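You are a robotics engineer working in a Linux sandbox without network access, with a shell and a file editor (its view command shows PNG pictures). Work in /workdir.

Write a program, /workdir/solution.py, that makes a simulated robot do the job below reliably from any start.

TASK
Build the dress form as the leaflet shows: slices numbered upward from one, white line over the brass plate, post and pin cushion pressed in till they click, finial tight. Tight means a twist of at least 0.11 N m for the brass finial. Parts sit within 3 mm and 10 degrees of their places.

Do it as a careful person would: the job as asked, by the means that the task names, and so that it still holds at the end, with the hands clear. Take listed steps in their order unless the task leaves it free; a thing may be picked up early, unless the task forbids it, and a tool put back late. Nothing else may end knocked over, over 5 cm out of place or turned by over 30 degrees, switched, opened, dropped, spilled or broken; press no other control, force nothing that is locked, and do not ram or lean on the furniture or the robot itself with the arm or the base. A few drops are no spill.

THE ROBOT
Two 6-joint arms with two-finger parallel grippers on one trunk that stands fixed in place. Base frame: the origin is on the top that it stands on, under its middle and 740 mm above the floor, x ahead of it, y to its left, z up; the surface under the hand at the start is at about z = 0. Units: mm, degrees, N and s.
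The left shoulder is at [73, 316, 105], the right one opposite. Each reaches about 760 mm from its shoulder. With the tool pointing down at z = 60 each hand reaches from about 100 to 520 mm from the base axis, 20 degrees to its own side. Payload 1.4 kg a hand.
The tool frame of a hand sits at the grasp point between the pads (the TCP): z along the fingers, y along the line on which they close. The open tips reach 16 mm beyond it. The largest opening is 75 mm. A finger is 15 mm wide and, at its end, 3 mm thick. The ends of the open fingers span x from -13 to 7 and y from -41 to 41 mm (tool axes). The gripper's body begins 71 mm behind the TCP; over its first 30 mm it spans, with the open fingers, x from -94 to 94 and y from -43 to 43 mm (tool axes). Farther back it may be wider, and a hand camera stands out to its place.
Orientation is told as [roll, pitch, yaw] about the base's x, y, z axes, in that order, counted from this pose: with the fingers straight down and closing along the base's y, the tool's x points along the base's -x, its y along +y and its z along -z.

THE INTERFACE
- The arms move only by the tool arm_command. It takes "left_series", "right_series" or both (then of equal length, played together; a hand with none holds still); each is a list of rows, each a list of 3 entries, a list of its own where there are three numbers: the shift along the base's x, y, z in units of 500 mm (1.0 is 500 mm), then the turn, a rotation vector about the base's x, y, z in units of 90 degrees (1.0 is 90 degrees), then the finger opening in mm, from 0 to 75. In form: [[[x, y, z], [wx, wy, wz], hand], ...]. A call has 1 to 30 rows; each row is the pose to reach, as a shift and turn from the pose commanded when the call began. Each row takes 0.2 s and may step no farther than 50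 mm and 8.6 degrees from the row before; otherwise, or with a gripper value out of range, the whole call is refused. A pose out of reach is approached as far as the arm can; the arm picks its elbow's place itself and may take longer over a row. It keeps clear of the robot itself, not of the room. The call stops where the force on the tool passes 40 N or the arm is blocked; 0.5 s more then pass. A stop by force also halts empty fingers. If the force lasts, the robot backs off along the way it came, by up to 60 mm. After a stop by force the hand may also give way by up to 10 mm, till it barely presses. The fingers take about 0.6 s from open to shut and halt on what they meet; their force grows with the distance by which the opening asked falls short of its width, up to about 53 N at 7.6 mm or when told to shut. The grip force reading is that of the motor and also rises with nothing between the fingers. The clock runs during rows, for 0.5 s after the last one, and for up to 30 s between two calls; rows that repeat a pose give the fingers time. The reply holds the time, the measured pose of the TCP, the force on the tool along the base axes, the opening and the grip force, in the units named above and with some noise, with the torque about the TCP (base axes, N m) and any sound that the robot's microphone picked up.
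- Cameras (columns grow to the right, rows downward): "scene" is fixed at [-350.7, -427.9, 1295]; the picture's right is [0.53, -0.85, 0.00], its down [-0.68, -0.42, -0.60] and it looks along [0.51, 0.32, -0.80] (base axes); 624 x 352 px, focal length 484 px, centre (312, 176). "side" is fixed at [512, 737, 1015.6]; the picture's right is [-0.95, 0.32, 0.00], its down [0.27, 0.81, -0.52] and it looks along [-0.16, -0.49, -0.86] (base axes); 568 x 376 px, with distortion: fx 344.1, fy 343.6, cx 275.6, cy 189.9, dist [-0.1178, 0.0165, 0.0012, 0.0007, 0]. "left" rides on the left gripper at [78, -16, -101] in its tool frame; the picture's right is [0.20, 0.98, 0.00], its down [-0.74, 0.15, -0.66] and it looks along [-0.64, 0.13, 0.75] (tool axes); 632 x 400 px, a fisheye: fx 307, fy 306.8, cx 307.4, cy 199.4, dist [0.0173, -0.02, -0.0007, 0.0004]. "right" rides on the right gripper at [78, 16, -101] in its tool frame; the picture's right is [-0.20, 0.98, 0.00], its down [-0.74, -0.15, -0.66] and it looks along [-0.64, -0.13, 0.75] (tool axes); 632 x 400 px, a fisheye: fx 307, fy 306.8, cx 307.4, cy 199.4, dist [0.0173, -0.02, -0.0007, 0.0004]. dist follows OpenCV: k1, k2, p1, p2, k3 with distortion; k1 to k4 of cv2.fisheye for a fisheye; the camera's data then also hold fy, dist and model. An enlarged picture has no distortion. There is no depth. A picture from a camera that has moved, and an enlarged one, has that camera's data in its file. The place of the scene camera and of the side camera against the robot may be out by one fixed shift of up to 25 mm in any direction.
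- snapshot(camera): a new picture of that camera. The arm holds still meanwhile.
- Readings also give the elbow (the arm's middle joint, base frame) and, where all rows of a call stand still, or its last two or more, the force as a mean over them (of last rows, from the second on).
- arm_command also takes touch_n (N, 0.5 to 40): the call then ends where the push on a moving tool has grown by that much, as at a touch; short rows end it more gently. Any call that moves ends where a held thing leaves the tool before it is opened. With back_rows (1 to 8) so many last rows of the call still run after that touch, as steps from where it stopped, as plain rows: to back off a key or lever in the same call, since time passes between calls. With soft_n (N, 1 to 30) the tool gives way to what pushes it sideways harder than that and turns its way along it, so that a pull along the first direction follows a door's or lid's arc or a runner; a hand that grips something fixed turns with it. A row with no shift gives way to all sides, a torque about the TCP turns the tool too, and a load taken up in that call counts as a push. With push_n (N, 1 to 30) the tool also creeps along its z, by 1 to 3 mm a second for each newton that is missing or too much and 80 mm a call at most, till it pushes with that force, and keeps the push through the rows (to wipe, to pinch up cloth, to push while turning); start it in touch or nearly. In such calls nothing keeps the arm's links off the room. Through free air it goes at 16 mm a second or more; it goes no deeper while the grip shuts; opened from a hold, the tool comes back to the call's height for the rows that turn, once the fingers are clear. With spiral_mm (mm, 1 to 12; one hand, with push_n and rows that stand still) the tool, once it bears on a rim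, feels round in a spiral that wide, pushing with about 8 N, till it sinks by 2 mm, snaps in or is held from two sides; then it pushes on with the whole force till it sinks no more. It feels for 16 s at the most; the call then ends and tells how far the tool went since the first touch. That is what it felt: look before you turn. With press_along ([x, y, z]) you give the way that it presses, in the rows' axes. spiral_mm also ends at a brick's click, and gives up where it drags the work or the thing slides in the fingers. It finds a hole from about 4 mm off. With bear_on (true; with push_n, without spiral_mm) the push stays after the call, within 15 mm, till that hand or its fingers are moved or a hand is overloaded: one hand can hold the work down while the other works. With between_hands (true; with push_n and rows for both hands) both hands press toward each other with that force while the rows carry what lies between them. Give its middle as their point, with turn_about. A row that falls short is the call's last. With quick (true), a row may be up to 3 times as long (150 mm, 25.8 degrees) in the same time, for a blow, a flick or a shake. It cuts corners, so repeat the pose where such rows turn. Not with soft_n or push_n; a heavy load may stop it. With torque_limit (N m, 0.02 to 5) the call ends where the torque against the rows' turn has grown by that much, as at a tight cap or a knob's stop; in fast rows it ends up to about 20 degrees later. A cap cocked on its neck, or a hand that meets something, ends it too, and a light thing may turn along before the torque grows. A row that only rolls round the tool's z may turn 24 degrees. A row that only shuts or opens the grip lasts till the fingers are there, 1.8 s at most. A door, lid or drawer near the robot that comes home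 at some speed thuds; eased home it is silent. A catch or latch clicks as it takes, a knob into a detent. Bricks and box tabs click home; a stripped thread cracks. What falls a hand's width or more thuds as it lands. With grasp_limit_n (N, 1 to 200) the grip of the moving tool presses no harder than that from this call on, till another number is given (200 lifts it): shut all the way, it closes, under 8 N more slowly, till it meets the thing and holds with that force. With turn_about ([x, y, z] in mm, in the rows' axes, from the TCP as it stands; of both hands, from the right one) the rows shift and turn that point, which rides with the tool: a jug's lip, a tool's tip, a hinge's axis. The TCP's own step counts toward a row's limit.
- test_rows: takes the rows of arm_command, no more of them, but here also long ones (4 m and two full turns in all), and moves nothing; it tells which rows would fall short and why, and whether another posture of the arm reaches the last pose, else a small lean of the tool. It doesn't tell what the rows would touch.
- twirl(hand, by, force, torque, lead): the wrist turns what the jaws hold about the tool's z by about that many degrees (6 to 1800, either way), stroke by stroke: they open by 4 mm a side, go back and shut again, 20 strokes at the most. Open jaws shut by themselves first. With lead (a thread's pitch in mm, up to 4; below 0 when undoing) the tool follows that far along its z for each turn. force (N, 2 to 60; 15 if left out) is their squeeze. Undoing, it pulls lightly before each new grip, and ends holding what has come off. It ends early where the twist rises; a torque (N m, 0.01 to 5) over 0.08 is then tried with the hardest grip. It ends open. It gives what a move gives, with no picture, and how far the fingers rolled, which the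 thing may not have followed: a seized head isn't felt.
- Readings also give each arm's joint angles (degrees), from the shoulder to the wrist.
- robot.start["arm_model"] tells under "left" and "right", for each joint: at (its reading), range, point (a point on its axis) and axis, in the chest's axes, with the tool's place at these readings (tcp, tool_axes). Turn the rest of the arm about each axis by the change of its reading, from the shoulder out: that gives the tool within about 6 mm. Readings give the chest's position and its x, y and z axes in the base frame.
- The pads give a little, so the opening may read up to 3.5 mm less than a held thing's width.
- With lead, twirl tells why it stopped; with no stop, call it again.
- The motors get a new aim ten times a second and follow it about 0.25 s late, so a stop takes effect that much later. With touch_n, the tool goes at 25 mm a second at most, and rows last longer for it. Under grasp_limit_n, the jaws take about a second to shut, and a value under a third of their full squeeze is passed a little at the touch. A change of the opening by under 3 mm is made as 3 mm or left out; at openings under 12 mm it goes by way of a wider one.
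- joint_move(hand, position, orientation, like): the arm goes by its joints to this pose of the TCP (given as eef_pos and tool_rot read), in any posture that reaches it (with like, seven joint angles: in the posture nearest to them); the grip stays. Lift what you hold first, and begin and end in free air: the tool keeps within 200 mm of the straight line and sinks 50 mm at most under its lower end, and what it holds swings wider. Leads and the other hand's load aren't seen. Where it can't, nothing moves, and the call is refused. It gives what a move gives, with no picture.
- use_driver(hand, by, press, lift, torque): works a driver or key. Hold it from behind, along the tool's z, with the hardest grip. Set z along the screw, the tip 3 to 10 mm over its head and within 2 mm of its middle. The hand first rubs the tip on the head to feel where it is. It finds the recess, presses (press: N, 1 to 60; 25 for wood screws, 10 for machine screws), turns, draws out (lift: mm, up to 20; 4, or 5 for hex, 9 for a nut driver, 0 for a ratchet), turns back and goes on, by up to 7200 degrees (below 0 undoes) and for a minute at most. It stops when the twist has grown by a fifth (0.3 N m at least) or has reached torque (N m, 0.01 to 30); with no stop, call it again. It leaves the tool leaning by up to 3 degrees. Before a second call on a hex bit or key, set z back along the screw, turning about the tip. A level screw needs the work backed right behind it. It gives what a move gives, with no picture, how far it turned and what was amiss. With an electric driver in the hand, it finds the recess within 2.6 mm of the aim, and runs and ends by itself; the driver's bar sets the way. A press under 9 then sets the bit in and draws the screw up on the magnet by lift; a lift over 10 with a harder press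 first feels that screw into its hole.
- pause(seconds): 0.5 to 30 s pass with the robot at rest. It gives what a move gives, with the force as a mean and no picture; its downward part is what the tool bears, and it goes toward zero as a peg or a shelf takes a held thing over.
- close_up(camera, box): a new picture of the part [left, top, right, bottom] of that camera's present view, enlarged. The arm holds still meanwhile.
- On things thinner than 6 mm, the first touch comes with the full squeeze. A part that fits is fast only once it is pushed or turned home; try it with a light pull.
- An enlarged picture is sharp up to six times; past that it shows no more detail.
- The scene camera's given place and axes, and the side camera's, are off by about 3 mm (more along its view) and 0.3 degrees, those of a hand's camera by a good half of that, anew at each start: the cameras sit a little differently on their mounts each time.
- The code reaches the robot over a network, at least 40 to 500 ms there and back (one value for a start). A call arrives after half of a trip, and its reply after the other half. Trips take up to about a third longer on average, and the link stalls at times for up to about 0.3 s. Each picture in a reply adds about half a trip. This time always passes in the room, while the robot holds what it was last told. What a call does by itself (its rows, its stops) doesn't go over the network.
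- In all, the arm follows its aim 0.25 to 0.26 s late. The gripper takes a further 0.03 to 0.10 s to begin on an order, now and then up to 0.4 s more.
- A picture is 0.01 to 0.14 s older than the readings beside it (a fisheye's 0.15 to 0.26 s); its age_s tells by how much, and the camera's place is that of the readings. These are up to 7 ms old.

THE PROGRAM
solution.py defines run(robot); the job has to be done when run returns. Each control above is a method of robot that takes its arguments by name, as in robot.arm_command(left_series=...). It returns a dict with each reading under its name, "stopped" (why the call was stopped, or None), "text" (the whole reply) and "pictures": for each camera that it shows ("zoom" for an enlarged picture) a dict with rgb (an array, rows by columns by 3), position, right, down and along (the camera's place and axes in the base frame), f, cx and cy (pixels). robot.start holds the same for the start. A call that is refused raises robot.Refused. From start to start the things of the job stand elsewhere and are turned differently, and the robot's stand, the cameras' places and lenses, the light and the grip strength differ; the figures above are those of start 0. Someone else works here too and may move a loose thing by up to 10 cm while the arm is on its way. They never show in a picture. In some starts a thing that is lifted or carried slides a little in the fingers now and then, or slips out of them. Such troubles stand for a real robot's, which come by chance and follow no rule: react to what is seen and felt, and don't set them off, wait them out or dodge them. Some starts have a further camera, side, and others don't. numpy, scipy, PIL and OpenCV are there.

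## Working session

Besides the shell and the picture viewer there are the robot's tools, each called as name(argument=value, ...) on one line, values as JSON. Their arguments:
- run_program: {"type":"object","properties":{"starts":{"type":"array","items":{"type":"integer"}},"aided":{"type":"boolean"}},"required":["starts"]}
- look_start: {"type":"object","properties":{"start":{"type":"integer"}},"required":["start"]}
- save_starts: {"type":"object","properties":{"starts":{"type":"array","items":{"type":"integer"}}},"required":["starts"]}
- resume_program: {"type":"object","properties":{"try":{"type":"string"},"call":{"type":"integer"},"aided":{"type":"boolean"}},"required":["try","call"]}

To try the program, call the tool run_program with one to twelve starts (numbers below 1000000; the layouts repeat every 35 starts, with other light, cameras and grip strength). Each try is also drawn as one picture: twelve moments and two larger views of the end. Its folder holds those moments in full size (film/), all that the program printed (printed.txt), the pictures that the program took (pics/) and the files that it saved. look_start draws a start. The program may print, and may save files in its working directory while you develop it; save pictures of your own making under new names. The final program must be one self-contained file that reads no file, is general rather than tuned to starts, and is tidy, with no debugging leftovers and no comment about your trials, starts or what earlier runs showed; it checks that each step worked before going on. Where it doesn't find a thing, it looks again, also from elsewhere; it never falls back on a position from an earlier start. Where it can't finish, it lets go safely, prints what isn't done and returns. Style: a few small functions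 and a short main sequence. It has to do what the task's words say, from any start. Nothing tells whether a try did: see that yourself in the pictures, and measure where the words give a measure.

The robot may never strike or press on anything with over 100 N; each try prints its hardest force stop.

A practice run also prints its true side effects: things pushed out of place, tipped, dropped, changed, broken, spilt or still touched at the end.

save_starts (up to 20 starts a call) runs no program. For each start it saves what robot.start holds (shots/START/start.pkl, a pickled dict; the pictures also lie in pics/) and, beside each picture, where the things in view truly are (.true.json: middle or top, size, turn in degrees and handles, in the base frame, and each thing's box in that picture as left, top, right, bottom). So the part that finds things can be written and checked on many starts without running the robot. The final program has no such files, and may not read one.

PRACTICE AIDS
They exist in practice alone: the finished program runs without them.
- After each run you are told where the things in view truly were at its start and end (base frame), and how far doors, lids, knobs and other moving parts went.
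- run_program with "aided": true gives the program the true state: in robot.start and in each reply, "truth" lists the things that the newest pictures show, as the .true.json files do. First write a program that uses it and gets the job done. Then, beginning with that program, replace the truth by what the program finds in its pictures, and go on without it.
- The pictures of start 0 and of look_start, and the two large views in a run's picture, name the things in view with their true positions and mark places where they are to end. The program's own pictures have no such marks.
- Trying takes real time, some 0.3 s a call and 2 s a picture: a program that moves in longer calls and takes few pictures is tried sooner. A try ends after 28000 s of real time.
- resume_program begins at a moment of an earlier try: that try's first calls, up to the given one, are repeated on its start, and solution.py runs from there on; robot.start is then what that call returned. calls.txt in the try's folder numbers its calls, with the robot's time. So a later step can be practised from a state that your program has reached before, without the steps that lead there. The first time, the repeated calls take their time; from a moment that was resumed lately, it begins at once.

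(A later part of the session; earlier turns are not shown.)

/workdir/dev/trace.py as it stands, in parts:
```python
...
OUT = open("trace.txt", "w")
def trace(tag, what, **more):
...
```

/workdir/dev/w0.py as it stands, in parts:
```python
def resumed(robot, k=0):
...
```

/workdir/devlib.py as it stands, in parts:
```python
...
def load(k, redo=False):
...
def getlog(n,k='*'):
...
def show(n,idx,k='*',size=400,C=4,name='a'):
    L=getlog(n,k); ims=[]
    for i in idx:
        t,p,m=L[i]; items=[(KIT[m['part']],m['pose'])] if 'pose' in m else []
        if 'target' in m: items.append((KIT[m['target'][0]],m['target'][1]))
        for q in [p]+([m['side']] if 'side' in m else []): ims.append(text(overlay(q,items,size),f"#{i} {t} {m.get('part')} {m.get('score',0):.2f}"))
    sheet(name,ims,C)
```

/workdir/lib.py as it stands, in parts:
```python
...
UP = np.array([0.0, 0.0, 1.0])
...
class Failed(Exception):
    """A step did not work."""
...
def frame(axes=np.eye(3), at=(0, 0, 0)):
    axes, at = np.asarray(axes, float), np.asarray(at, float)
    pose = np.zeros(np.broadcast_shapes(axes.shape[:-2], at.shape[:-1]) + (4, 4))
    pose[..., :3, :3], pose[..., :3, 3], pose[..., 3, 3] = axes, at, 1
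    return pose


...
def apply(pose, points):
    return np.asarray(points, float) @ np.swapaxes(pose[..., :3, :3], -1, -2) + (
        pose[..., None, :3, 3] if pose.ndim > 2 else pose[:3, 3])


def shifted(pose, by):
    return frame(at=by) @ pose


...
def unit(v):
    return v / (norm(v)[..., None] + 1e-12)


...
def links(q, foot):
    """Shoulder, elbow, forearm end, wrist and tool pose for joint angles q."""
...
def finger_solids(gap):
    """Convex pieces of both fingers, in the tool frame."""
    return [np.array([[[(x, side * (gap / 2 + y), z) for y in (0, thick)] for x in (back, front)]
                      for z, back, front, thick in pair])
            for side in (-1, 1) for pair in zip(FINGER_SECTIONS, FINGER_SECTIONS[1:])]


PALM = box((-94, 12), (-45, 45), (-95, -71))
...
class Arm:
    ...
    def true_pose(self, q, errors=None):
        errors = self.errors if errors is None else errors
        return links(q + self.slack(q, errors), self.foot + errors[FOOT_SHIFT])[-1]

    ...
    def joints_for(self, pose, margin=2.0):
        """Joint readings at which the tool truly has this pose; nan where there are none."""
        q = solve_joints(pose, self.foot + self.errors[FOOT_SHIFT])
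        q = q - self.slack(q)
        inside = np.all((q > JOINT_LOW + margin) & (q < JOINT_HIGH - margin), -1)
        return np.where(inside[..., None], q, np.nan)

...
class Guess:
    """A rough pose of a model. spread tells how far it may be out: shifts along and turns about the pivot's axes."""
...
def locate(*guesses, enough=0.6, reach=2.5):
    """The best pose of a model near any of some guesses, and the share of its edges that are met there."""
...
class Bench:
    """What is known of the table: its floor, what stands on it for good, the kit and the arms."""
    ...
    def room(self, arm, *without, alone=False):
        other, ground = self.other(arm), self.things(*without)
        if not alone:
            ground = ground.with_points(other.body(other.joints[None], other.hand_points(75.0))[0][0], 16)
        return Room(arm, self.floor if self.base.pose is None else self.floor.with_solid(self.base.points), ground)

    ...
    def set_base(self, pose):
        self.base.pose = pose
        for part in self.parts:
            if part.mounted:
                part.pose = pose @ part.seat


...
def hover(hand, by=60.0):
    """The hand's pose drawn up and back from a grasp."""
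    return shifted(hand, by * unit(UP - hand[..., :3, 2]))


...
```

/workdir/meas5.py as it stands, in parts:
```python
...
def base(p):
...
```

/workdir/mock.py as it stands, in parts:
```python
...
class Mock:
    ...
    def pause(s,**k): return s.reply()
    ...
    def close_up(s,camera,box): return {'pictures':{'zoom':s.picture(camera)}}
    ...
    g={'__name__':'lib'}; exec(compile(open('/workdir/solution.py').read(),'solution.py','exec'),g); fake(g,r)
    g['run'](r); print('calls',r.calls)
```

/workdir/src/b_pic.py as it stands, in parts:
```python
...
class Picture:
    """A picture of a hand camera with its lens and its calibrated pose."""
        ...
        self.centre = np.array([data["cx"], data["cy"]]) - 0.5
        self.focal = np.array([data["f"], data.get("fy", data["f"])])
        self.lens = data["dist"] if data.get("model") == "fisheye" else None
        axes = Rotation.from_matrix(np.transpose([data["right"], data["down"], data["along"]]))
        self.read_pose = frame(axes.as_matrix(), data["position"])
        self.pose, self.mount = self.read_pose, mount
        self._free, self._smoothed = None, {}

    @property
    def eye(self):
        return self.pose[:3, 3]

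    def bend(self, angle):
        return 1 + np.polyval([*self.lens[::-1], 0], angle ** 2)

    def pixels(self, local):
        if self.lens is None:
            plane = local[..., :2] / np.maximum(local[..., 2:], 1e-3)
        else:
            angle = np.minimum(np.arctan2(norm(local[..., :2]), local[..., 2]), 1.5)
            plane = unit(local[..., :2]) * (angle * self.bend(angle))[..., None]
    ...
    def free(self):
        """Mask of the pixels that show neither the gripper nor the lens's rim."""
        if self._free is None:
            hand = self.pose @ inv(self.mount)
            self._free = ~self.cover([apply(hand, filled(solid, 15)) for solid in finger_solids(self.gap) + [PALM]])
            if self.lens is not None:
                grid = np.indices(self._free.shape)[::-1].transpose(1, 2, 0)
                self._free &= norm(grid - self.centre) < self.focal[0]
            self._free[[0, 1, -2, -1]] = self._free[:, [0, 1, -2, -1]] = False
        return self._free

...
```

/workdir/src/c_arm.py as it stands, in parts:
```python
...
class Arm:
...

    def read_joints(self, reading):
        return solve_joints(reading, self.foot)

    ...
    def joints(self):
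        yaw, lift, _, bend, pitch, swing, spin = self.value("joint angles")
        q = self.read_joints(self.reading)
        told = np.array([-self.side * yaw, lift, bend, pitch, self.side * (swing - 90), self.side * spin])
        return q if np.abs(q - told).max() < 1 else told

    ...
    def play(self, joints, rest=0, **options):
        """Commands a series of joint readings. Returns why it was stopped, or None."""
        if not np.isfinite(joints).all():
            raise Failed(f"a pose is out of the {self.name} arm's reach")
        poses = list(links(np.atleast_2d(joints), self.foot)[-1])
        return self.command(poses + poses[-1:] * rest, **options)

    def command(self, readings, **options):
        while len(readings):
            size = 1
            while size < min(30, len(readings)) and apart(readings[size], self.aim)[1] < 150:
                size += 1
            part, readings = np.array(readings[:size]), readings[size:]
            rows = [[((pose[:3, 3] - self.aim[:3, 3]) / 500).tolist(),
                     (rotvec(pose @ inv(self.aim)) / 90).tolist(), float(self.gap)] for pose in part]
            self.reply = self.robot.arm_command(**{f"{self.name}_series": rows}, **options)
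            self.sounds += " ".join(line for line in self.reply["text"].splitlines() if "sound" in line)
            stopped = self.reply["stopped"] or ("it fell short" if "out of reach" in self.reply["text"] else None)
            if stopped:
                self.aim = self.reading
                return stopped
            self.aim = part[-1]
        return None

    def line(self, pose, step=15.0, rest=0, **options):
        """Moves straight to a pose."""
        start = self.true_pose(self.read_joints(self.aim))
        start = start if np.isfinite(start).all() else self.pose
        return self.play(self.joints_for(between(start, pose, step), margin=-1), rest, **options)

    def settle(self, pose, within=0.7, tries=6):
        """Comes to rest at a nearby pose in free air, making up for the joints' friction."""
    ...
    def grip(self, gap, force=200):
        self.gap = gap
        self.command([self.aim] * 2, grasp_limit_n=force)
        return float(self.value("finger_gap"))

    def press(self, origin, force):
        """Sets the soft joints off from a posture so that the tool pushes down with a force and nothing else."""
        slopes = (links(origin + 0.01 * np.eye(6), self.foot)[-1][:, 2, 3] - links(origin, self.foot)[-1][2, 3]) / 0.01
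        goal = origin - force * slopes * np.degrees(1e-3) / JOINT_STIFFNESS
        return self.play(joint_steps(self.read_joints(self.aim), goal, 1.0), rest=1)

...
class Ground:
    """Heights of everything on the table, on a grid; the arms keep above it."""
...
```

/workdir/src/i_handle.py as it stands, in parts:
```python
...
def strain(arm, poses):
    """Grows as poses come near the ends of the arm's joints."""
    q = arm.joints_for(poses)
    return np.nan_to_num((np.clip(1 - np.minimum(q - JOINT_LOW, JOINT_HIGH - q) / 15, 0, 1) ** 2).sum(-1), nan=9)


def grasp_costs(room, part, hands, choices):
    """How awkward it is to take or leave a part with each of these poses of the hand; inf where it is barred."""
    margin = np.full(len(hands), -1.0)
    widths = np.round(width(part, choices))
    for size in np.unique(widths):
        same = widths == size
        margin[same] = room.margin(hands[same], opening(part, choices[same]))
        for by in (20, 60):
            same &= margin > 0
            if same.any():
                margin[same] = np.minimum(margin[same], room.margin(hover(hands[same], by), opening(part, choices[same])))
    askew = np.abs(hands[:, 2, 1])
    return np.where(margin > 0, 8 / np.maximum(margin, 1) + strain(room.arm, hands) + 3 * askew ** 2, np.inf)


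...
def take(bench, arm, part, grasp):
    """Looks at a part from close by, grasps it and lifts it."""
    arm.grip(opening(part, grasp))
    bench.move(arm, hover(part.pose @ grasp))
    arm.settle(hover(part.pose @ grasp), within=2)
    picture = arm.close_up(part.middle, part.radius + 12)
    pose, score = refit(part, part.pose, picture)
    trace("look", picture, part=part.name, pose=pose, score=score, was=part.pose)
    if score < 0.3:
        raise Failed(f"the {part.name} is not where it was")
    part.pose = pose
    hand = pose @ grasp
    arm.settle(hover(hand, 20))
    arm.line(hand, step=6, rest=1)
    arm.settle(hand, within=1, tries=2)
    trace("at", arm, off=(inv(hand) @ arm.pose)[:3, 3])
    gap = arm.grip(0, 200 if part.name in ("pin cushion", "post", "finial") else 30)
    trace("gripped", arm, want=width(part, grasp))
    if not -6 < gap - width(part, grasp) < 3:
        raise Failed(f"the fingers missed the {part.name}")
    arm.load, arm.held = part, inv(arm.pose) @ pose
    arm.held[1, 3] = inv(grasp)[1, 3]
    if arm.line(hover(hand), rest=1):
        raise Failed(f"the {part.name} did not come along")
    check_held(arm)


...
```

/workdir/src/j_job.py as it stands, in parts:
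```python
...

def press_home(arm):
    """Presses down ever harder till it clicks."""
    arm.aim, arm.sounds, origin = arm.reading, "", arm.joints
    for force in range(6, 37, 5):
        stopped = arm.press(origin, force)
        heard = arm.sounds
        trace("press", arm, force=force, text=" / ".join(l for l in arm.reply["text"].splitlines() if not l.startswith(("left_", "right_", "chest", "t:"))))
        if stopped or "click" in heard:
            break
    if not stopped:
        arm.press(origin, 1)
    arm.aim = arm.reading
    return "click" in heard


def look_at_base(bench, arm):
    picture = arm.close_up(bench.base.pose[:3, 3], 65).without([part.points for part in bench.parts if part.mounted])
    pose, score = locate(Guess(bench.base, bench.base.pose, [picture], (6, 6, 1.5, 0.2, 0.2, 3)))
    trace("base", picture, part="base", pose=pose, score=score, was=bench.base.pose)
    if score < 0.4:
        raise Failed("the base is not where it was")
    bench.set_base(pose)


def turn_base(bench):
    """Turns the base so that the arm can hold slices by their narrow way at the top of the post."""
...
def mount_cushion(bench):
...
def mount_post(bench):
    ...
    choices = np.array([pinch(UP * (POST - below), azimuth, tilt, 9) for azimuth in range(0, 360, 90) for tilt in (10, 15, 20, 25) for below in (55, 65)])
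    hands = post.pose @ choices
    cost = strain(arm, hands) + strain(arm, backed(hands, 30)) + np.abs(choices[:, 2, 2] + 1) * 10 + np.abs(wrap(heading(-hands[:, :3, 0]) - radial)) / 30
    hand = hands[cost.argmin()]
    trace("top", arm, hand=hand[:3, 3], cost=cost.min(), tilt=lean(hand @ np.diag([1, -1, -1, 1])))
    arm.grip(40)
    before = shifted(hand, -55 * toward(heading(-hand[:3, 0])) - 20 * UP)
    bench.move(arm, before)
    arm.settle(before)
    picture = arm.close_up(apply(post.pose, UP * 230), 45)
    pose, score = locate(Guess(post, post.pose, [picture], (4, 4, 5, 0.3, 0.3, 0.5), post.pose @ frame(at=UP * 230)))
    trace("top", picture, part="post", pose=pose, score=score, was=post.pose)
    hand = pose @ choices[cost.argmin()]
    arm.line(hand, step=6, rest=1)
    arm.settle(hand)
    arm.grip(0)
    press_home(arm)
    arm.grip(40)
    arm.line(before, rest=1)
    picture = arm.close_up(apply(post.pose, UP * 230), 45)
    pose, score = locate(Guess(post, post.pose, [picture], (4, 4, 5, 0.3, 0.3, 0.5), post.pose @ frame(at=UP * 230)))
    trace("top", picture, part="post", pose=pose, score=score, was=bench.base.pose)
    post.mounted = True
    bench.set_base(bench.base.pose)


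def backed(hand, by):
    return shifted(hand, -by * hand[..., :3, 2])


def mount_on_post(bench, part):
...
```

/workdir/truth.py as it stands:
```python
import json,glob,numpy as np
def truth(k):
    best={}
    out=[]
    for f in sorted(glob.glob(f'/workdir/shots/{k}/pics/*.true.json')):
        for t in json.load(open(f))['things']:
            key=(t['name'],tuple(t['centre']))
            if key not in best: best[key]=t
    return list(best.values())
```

```bash
cd /workdir && cut -c1-250 runs/014_start0/trace.txt | sed -n '8,200p'; grep -n -i -E "click|sound|heard" runs/014_start0/calls.txt | head
```

```text
#4 held pin cushion score 0.83 at [372.2  97.3  43.9] lean 0 moved [ 0.5 -0.2 -0.9] [0.1 0.3 0. ]
#5 align pin cushion score 0.79 at [372.   95.7  25.1] lean 0 moved [ 0.1  0.1 -0.1] [-0.1 -0.1  0. ] | base [332.8 134.5   9. ] 0.83
error left t=180.3 [369.7  96.3  44.2] F[ 0.8 -0.2 -0.8] gap 34.9 error=[-2.4 -0.4 -0.4] turn=[-0.1  0.1 -0. ] 
#6 align pin cushion score 0.79 at [373.7  96.7  25.4] lean 0 moved [-0.1 -0.1  0.2] [ 0.  -0.1 -0. ] | base [333.1 134.8   9.2] 0.85
error left t=186.3 [371.4  97.4  44.4] F[-0.9  0.1 -0.9] gap 34.9 error=[-0.8 -0.1 -0.2] turn=[ 0.1 -0.  -0.2] 
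sink left t=187.3 [371.9  97.   43.5] F[ 1.7 -1.5  0.2] gap 34.9 goal=-1.8 off=[-0.3 -0.7  2.1] turn=[ 0.1 -0.  -0.2] 
sink left t=188.1 [372.8  97.2  41.8] F[0.2 0.6 0. ] gap 34.9 goal=-0.9 off=[ 0.6 -0.5  1.3] turn=[-0.  -0.2  0.2] 
sink left t=188.9 [372.5  98.4  37.9] F[-0.5 -0.3  0.3] gap 34.9 goal=0.0 off=[ 0.3  0.6 -1.7] turn=[-0.  -0.2  0.2] 
sink left t=189.8 [373.2  98.7  35.2] F[-0.6  0.6 -0.1] gap 34.9 goal=4.7 off=[1.  0.9 0.3] turn=[-0.2 -0.4  0.2] 
sink left t=190.6 [373.8  98.   33.3] F[-0.3  0.6  0.1] gap 34.9 goal=7.4 off=[1.6 0.3 1.1] turn=[-0.2 -0.5  0.2] 
sink left t=191.4 [373.7  98.1  30.8] F[ 0.8 -0.8  0.1] gap 34.9 goal=9.3 off=[1.5 0.3 0.5] turn=[-0.4 -0.6  0.2] 
sink left t=192.1 [373.8  98.1  28.5] F[ 0.6 -0.8  1. ] gap 34.9 goal=11.5 off=[1.6 0.3 0.3] turn=[-0.4 -0.5  0.2] 
press left t=193.3 [373.4  98.1  25.8] F[ 0.5 -0.1  5.7] gap 34.9 force=6 text=left joints allow a turn about the tool's z of: [120.0, -120.0] 
press left t=194.5 [373.1  97.8  25.5] F[-0.4  1.3 10.8] gap 34.9 force=11 text=left joints allow a turn about the tool's z of: [120.0, -120.0] 
press left t=195.6 [373.2  97.9  25.2] F[-0.5  0.3 15. ] gap 34.9 force=16 text=left joints allow a turn about the tool's z of: [120.0, -120.0] 
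press left t=196.8 [372.8  97.9  24. ] F[-1.8  0.5 19.7] gap 34.9 force=21 text=left joints allow a turn about the tool's z of: [120.0, -120.0] / heard: snap 
press left t=197.9 [372.4  97.9  23.5] F[-1.6  1.9 23.9] gap 34.9 force=26 text=left joints allow a turn about the tool's z of: [120.0, -120.0] 
press left t=199.1 [370.   99.1  18.4] F[-1.  -0.3 27.8] gap 34.9 force=31 text=left joints allow a turn about the tool's z of: [120.0, -120.0] 
press left t=200.3 [369.8  99.6  17.4] F[ 0.5 -0.7 32.6] gap 35.0 force=36 text=left joints allow a turn about the tool's z of: [120.0, -120.0] 
#7 base base score 0.81 at [333.  134.6   9.6] lean 0 moved [-0.1 -0.2  0.4] [-0.1  0.1  0.1]
fetch left t=206.8 [368.  102.8  77.5] F[-0.5 -0.9 -1.4] gap 48.0 part=post cost=[1.2 0.2] tilt=65.0 
#8 look post score 0.55 at [510.7 508.8  24.8] lean 90 moved [1.7 0.8 0.8] [ 0.3 -0.   0.1]
at left t=222.7 [507.4 380.3  32.5] F[-1.9  0.2  0.3] gap 22.1 off=[ 0.4 -0.1  0.5] 
gripped left t=223.9 [507.7 380.2  32.6] F[-0.5  0.   0.7] gap 9.4 want=10.0 
#9 held post score 0.87 at [509.6 496.3  72.1] lean 90 moved [ 0.1 -0.  -0.1] [-0.  0. -0.]
#10 held post score 0.63 at [329.6 137.6  56.3] lean 1 moved [0.  0.3 0. ] [ 0.1 -0.   0. ]
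#11 align post score 0.68 at [333.9 134.7  41.7] lean 0 moved [0.8 0.  0.4] [ 0.2 -0.   0. ] | base [331.5 135.5  10. ] 0.76
error left t=241.0 [327.  140.5 169.8] F[-1.6  0.8 -3. ] gap 9.4 error=[ 1.  -2.2 -0.3] turn=[ 0.1 -0.1  0.2] 
#12 align post score 0.74 at [329.8 135.5  39.9] lean 1 moved [-0.4 -0.1  0.6] [0.1 0.3 0. ] | base [331.6 135.6  10.3] 0.77
error left t=247.2 [324.6 141.4 167.5] F[ 0.3  0.3 -1.3] gap 9.4 error=[-1.2  1.3 -2.4] turn=[0.8 0.4 0.1] 
#13 align post score 0.71 at [331.8 134.9  41.9] lean 0 moved [-0.2 -0.2  0.2] [-0.   0.1  0. ] | base [331.6 135.5  10.6] 0.80
error left t=253.3 [324.8 141.7 169.2] F[ 0.1  0.  -1.4] gap 9.4 error=[-0.3 -0.6 -0.7] turn=[0.  0.2 0.3] 
sink left t=254.4 [325.  141.7 168. ] F[ 0.7  0.1 -1. ] gap 9.4 goal=-5.3 off=[ 0.7 -0.4  1.9] turn=[0.1 0.1 0.1] 
sink left t=255.1 [323.4 142.6 164.2] F[ 0.8  0.1 -0.1] gap 9.4 goal=-4.2 off=[-0.9  0.6 -0.8] turn=[0.1 0.2 0. ] 
sink left t=255.9 [324.  141.8 162.5] F[-1.2  0.2 -0.7] gap 9.4 goal=-0.4 off=[-0.3 -0.2  1.3] turn=[-0.2 -0.2 -0.3] 
sink left t=256.7 [324.7 141.9 160.9] F[-0.8 -0.3 -0.2] gap 9.4 goal=0.0 off=[ 0.4 -0.1 -0. ] turn=[ 0.1 -0.3 -0.2] 
sink left t=257.4 [325.4 142.3 159.6] F[-1.   0.5  1.9] gap 9.4 goal=3.0 off=[1.1 0.3 1.8] turn=[ 0.1 -0.2 -0.1] 
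sink left t=258.2 [325.  141.4 159.7] F[-1.1  0.8  0.7] gap 9.4 goal=4.2 off=[ 0.7 -0.6  3.1] turn=[-0.1 -0.4 -0.1] 
sink left t=259.0 [325.3 141.9 152.2] F[-0.3  0.2  0. ] gap 9.4 goal=4.2 off=[ 1.  -0.1 -4.5] turn=[-0.  -0.1 -0.1] 
sink left t=259.7 [325.6 142.3 150. ] F[-0.9  0.1 -0.3] gap 9.4 goal=11.6 off=[1.3 0.3 0.8] turn=[-0.  -0.1 -0. ] 
sink left t=260.5 [325.5 142.5 146.8] F[ 0.5  0.2 -0.6] gap 9.4 goal=13.8 off=[ 1.2  0.5 -0.2] turn=[-0.  -0.1 -0. ] 
sink left t=261.3 [325.2 142.1 144.7] F[-0.2  0.3 -0.3] gap 9.4 goal=17.0 off=[0.9 0.1 0.8] turn=[-0.1 -0.2 -0. ] 
sink left t=262.0 [325.5 142.2 141.3] F[0.4 0.1 0.4] gap 9.4 goal=19.2 off=[ 1.2  0.2 -0.3] turn=[-0.  -0.1 -0. ] 
sink left t=262.8 [325.1 141.7 138.8] F[0.6 0.5 0.9] gap 9.4 goal=22.5 off=[ 0.8 -0.3  0.4] turn=[-0.1 -0.2 -0.1] 
sink left t=263.6 [325.4 142.1 138.8] F[-1.5  0.4  1.7] gap 9.4 goal=23.0 off=[1.1 0.1 0.9] turn=[-0.1 -0.2 -0.1] 
sink left t=264.3 [325.2 141.7 138.7] F[-1.6  0.9  2.5] gap 9.4 goal=23.0 off=[ 0.9 -0.3  0.8] turn=[-0.1 -0.3 -0.1] 
sink left t=265.1 [325.  141.4 138.7] F[0.4 1.  1.9] gap 9.4 goal=23.0 off=[ 0.7 -0.6  0.8] turn=[-0.2 -0.3 -0.2] 
sink left t=265.8 [325.5 141.6 138.6] F[-1.6  1.4  2.8] gap 9.4 goal=23.0 off=[ 1.2 -0.4  0.7] turn=[-0.2 -0.4 -0.1] 
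sink left t=266.6 [325.7 141.1 138.3] F[-0.7  1.7  3.1] gap 9.4 goal=23.0 off=[ 1.4 -0.9  0.5] turn=[-0.4 -0.6 -0.1] 
top left t=269.9 [302.9 162.6 187.6] F[-0.7 -0.8 -1.1] gap 22.4 hand=[328.7 138.2 216. ] cost=1.6 tilt=25.0 
#14 top post score 0.50 at [330.9 133.3   8.6] lean 0 moved [-0.7 -2.2 -6. ] [ 0.  -0.   0.1]
press left t=286.3 [328.9 136.4 209.2] F[ 0.5 -0.1  6.7] gap 9.0 force=6 text=left joints allow a turn about the tool's z of: [100.0, -140.0] 
press left t=287.4 [328.7 136.2 209. ] F[ 0.8  0.3 10.6] gap 9.0 force=11 text=left joints allow a turn about the tool's z of: [100.0, -140.0] 
press left t=288.6 [332.5 135.3 207.7] F[ 0.4  2.4 11.6] gap 9.1 force=16 text=left joints allow a turn about the tool's z of: [100.0, -140.0] / heard: snap 
press left t=289.8 [332.8 135.8 205.8] F[ 1.8  1.5 17.3] gap 9.1 force=21 text=left joints allow a turn about the tool's z of: [100.0, -140.0] 
press left t=290.9 [332.1 136.5 202.2] F[ 2.6  2.2 20.1] gap 9.1 force=26 text=left joints allow a turn about the tool's z of: [100.0, -140.0] 
press left t=292.2 [331.8 136.5 201.7] F[ 0.9  2.3 25. ] gap 9.1 force=31 text=left joints allow a turn about the tool's z of: [100.0, -140.0] 
press left t=293.4 [331.6 136.5 201.7] F[ 2.   0.9 29.3] gap 9.1 force=36 text=left joints allow a turn about the tool's z of: [100.0, -140.0] 
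#15 top post score 0.50 at [333.6 137.2   8.5] lean 0 moved [ 2.   1.7 -2.1] [-0.  0. -0.]
fetch left t=299.0 [286.5 176.  194.5] F[ 1.4 -0.4  0.6] gap 40.2 part=collar cost=[0.9 0.1] tilt=45.0 
#16 look collar score 0.81 at [592.6 383.7  -0.9] lean 1 moved [ 7.6  5.7 -0.9] [-0.1  0.5 -0. ]
at left t=314.3 [588.4 389.9  13.4] F[-2.9 -0.3  0.4] gap 43.0 off=[ 2.8 -0.6  1.1] 
gripped left t=316.1 [589.  388.7  13.8] F[ 0.4  0.1 -0.1] gap 29.0 want=30.0 
```

```bash
cd /workdir && export OMP_NUM_THREADS=1 OPENBLAS_NUM_THREADS=1 && tail -12 runs/014_start0/calls.txt | cut -c1-200; python3 -c "
from devlib import *
L=getlog(14); print(L[16][1].joints)
show(14,[14,15,16],size=480,C=3)
import pickle
s=pickle.load(open('shots/0/start.pkl','rb'))
print(s['arm_model']['left']['range'])
"
```

```text
211 299.1 s close_up
212 301.0 s arm_command
213 306.4 s arm_command
214 307.4 s arm_command
215 307.4 s close_up
216 308.9 s arm_command
217 309.9 s arm_command
218 310.8 s arm_command
219 312.4 s arm_command
220 313.4 s arm_command
221 314.3 s arm_command
222 316.1 s arm_command
[ 22.16  57.44  35.33  80.83 -43.63 -80.35]
[[-148.0, 173.0], [-88.0, 118.0], [0.0, 0.0], [2.0, 175.0], [-88.0, 88.0], [2.0, 178.0], [-118.0, 118.0]]
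```

View /workdir/v/a.png

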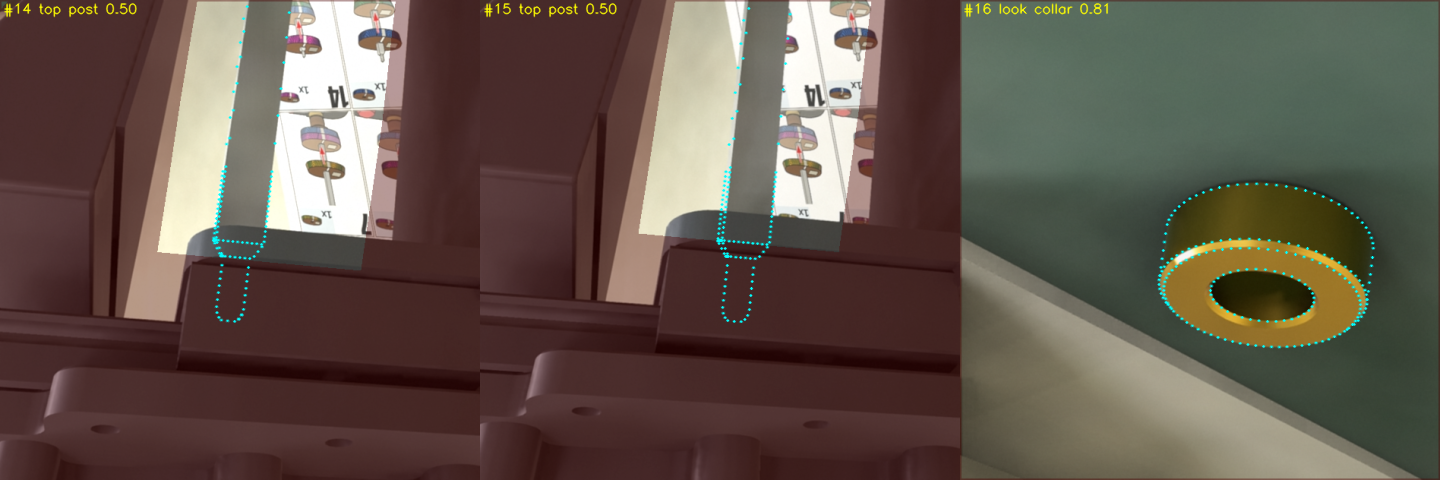

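```bash
cd /workdir && export OMP_NUM_THREADS=1 OPENBLAS_NUM_THREADS=1 && python3 -c "
from devlib import *
L=getlog(14); t,p,m=L[16]
arms,pics,pts=load(0); a=arms[0]
H=a.true_pose(p.joints); print(a.errors)
G=shifted(H,-60*unit(UP-H[:3,2])+(m['pose']-m['was'])[:3,3])
for by in (0,20,40,60): print(by,a.joints_for(hover(G,by),-20))
"
```

```text
[-1.51 -0.   -0.13 -3.2  -0.64  3.64  0.18 -0.1   0.14  0.08  0.64  0.23  0.68 -4.12  0.89 -0.4 ]
0 [ 19.93  60.02  43.4   68.06 -43.22 -77.31]
20 [ 20.76  60.15  38.91  73.21 -43.38 -78.44]
40 [ 21.6   61.3   32.43  79.34 -43.53 -79.59]
60 [ 22.45  65.95  18.88  89.04 -43.68 -80.76]
```

```bash
cd /workdir && export OMP_NUM_THREADS=1 OPENBLAS_NUM_THREADS=1 && python3 - <<'E'
s=open('src/c_arm.py').read()
s=s.replace('''            self.sounds += " ".join(line for line in self.reply["text"].splitlines() if "sound" in line)
''','''            self.sounds += " ".join(line for line in self.reply["text"].splitlines() if line.startswith("heard"))
''')
s=s.replace('''        """Commands a series of joint readings. Returns why it was stopped, or None."""
        if not np.isfinite(joints).all():
            raise Failed(f"a pose is out of the {self.name} arm's reach")
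        poses = list(links(np.atleast_2d(joints), self.foot)[-1])
        return self.command(poses + poses[-1:] * rest, **options)
''','''        """Commands a series of joint readings, as far as there are any. Returns why it was stopped, or None."""
        within = np.logical_and.accumulate(np.isfinite(joints).all(1))
        poses = list(links(joints[within], self.foot)[-1]) if within.any() else []
        return self.command(poses + poses[-1:] * rest, **options) or (None if within.all() else "out of reach")
''')
s=s.replace('''(\"it fell short\" if''','''(\"out of reach\" if''')
open('src/c_arm.py','w').write(s)
s=open('src/b_pic.py').read()
s=s.replace("finger_solids(self.gap) + [PALM]])","finger_solids(self.gap) + [PALM + 5 * UP]])")
open('src/b_pic.py','w').write(s)
s=open('src/i_handle.py').read()
s=s.replace('''    if arm.line(hover(hand), rest=1):
        raise Failed(f"the {part.name} did not come along")
''','''    arm.line(hover(hand), rest=1)
''')
s=s.replace("8 / np.maximum(margin, 1) + strain(room.arm, hands) +","8 / np.maximum(margin, 1) + strain(room.arm, hands) + strain(room.arm, hover(hands, 70)).clip(0, 2) +")
open('src/i_handle.py','w').write(s)
s=open('src/j_job.py').read()
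a=s.index("def press_home"); b=s.index("def look_at_base")
s=s[:a]+'''def press_home(arm):
    """Presses down ever harder till it clicks."""
    arm.aim, arm.sounds, origin = arm.reading, "", arm.joints
    for force in range(6, 37, 5):
        stopped = arm.press(origin, force)
        trace("press", arm, force=force)
        if stopped or arm.clicked:
            break
    if not stopped:
        arm.press(arm.joints, 1)
    arm.aim = arm.reading
    return arm.clicked


'''+s[b:]
a=s.index('    arm.settle(before)\n'); b=s.index("def backed")
s=s[:a]+'''    arm.settle(before)
    picture = arm.close_up(apply(post.pose, UP * 170), 45)
    pose, score = locate(Guess(post, post.pose, [picture], (4, 4, 0.3, 0.3, 0.3, 0.5), post.pose @ frame(at=UP * 200)))
    trace("top", picture, part="post", pose=pose, score=score, was=post.pose)
    hand = pose @ choices[cost.argmin()]
    arm.line(hand, step=6, rest=1)
    arm.settle(hand)
    arm.grip(0)
    press_home(arm)
    arm.grip(40)
    arm.line(before, rest=1)
    post.mounted = True
    bench.set_base(bench.base.pose)


'''+s[b:]
open('src/j_job.py','w').write(s)
s=open('src/c_arm.py').read()
s=s.replace('''    def read_joints(self, reading):''','''    @property
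    def clicked(self):
        return "snap" in self.sounds or "click" in self.sounds

    def read_joints(self, reading):''')
open('src/c_arm.py','w').write(s)
E
cat >> dev/trace.py <<'E'


class Counted:
    def __init__(self, robot, first=0):
        self._robot, self.calls, self.last = robot, first, robot.start
        self.start, self.Refused = robot.start, robot.Refused

    def __getattr__(self, name):
        def call(**k):
            reply = getattr(self._robot, name)(**k)
            self.calls += 1
            self.last = reply if "left_eef_pos" in reply else self.last
            heard = [l for l in reply.get("text", "").splitlines() if l.startswith("heard")]
            if heard or reply.get("stopped"):
                print(f"!! call {self.calls} t={reply.get('t')} {heard} {reply.get('stopped')}", file=OUT, flush=True)
            return reply
        return call


def plain(o):
    if isinstance(o, Picture):
        return ("Picture", {**o.__dict__, "_free": None, "_smoothed": {}})
    if isinstance(o, Ground):
        return ("Ground", o.heights.astype(np.float16))
    return ("raw", o)


def unplain(o):
    if o[0] == "Picture":
        p = Picture.__new__(Picture)
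        p.__dict__.update(o[1])
        return p
    return Ground(o[1]) if o[0] == "Ground" else o[1]


def checkpoint(bench, name):
    import pickle, time
    robot = bench.arms[0].robot
    robot.pause(seconds=0.5)
    state = dict(calls=robot.calls, t=robot.last.get("t"), key=list(robot.last["left_eef_pos"]) + list(robot.last["right_eef_pos"]), name=name,
                 arms=[{k: plain(v) for k, v in a.__dict__.items() if k not in ("robot", "reply", "load")} for a in bench.arms],
                 loads=[a.load and a.load.name for a in bench.arms],
                 bench={k: plain(v) for k, v in bench.__dict__.items() if isinstance(v, (Ground, float, int, np.ndarray))},
                 parts=[{k: v for k, v in p.__dict__.items() if k not in ("shape", "solid", "seat", "waist", "depth", "discs")} for p in bench.parts + [bench.base]])
    pickle.dump(state, open(f"ckpt_{robot.calls}.pkl", "wb"))
    print(f"== checkpoint call {robot.calls} t={state['t']} cpu={time.process_time():.0f} before {name}", file=OUT, flush=True)


def restored(robot):
    import pickle, glob
    now = robot.start
    for f in sorted(glob.glob("/workdir/runs/*/ckpt_*.pkl"), reverse=True):
        state = pickle.load(open(f, "rb"))
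        if abs(state["t"] - now["t"]) < 1.5 and np.abs(np.subtract(state["key"], list(now["left_eef_pos"]) + list(now["right_eef_pos"]))).max() < 1:
            break
    else:
        return None
    robot = Counted(robot, state["calls"])
    robot.start = pickle.load(open("/workdir/shots/0/start.pkl", "rb"))
    bench = Bench(robot)
    for arm, d, load in zip(bench.arms, state["arms"], state["loads"]):
        arm.__dict__.update({k: unplain(v) for k, v in d.items()})
        arm.reply, arm.load = now, next((p for p in bench.parts if p.name == load), None)
    bench.__dict__.update({k: unplain(v) for k, v in state["bench"].items()})
    for p, d in zip(bench.parts + [bench.base], state["parts"]):
        p.__dict__.update(d)
    print("restored", f, state["name"], file=OUT, flush=True)
    return bench
E
cat > dev/e2.py <<'E'
def run(robot):
    bench = restored(robot) or resumed(Counted(robot, 65))
    if not bench.cushion.mounted:
        turn_base(bench)
    for part in bench.parts[:7]:
        if not part.mounted:
            checkpoint(bench, part.name)
            mount_cushion(bench) if part is bench.cushion else mount_post(bench) if part is bench.post else mount_on_post(bench, part)
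    checkpoint(bench, "end")
E
sed -i "s/    g\['run'\](r); print/    g['restored']=lambda robot:None; g['checkpoint']=lambda *a:None\n    g['run'](r); print/" mock.py
python3 build.py dev/trace.py dev/w0.py dev/e2.py && time python3 mock.py 2>&1 | tail -20
```

```text
1501 lines
calls 225
real	0m39.563s
user	0m38.618s
sys	0m0.720s
```

resume_program(try="007_start0", call=65)

```text
start 0: the program ran to its end; ended at 700 s after 483 calls; force stops 0; side effects: none; picture: runs/015_start0/film.png
truly, at the start (base frame, mm): brass collar middle [584.0, 397.0, 5.0], turned -152.0 degrees; turned stem middle [600.0, -292.0, 15.0], turned 14.0 degrees; blue body slice middle [243.0, -68.0, 15.0], turned 54.0 degrees; pink body slice middle [332.0, 273.0, 15.0], turned -9.0 degrees; yellow body slice middle [367.0, -18.0, 15.0], turned 0.0 degrees; green body slice middle [367.0, 396.0, 15.0], turned 0.0 degrees; blue body slice middle [433.0, 593.0, 7.0], turned -63.0 degrees; pink body slice middle [508.0, -137.0, 15.0], turned 161.0 degrees; yellow body slice middle [136.0, 63.0, 7.0], turned 14.0 degrees; green body slice middle [367.0, 495.0, 15.0], turned 180.0 degrees; blue body slice middle [367.0, -120.0, 15.0], turned 0.0 degrees; pink body slice middle [142.0, 191.0, 7.0], turned -175.0 degrees; yellow body slice middle [262.0, -210.0, 15.0], turned 180.0 degrees; green body slice middle [463.0, 122.0, 7.0], turned 22.0 degrees; linen neck middle [324.0, -270.0, 14.0], turned 30.0 degrees; neck ring middle [457.0, 344.0, 12.0], turned -170.0 degrees
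truly, at the end (base frame, mm): brass collar middle [328.0, 145.0, 37.0], turned -163.0 degrees; turned stem middle [328.0, 146.0, 56.0], turned 7.0 degrees; blue body slice middle [329.0, 147.0, 78.0], turned -41.0 degrees; pink body slice middle [329.0, 147.0, 91.0], turned -41.0 degrees; yellow body slice middle [329.0, 147.0, 104.0], turned -41.0 degrees; green body slice middle [367.0, 396.0, 15.0], turned 0.0 degrees; blue body slice middle [433.0, 593.0, 7.0], turned -63.0 degrees; pink body slice middle [509.0, -137.0, 15.0], turned 161.0 degrees; yellow body slice middle [136.0, 63.0, 7.0], turned 14.0 degrees; green body slice middle [367.0, 495.0, 15.0], turned -180.0 degrees; blue body slice middle [367.0, -119.0, 15.0], turned 0.0 degrees; pink body slice middle [142.0, 191.0, 7.0], turned -175.0 degrees; yellow body slice middle [262.0, -210.0, 15.0], turned 180.0 degrees; green body slice middle [463.0, 122.0, 7.0], turned 22.0 degrees; linen neck middle [324.0, -270.0, 14.0], turned 30.0 degrees; neck ring middle [457.0, 344.0, 12.0], turned -170.0 degrees
```

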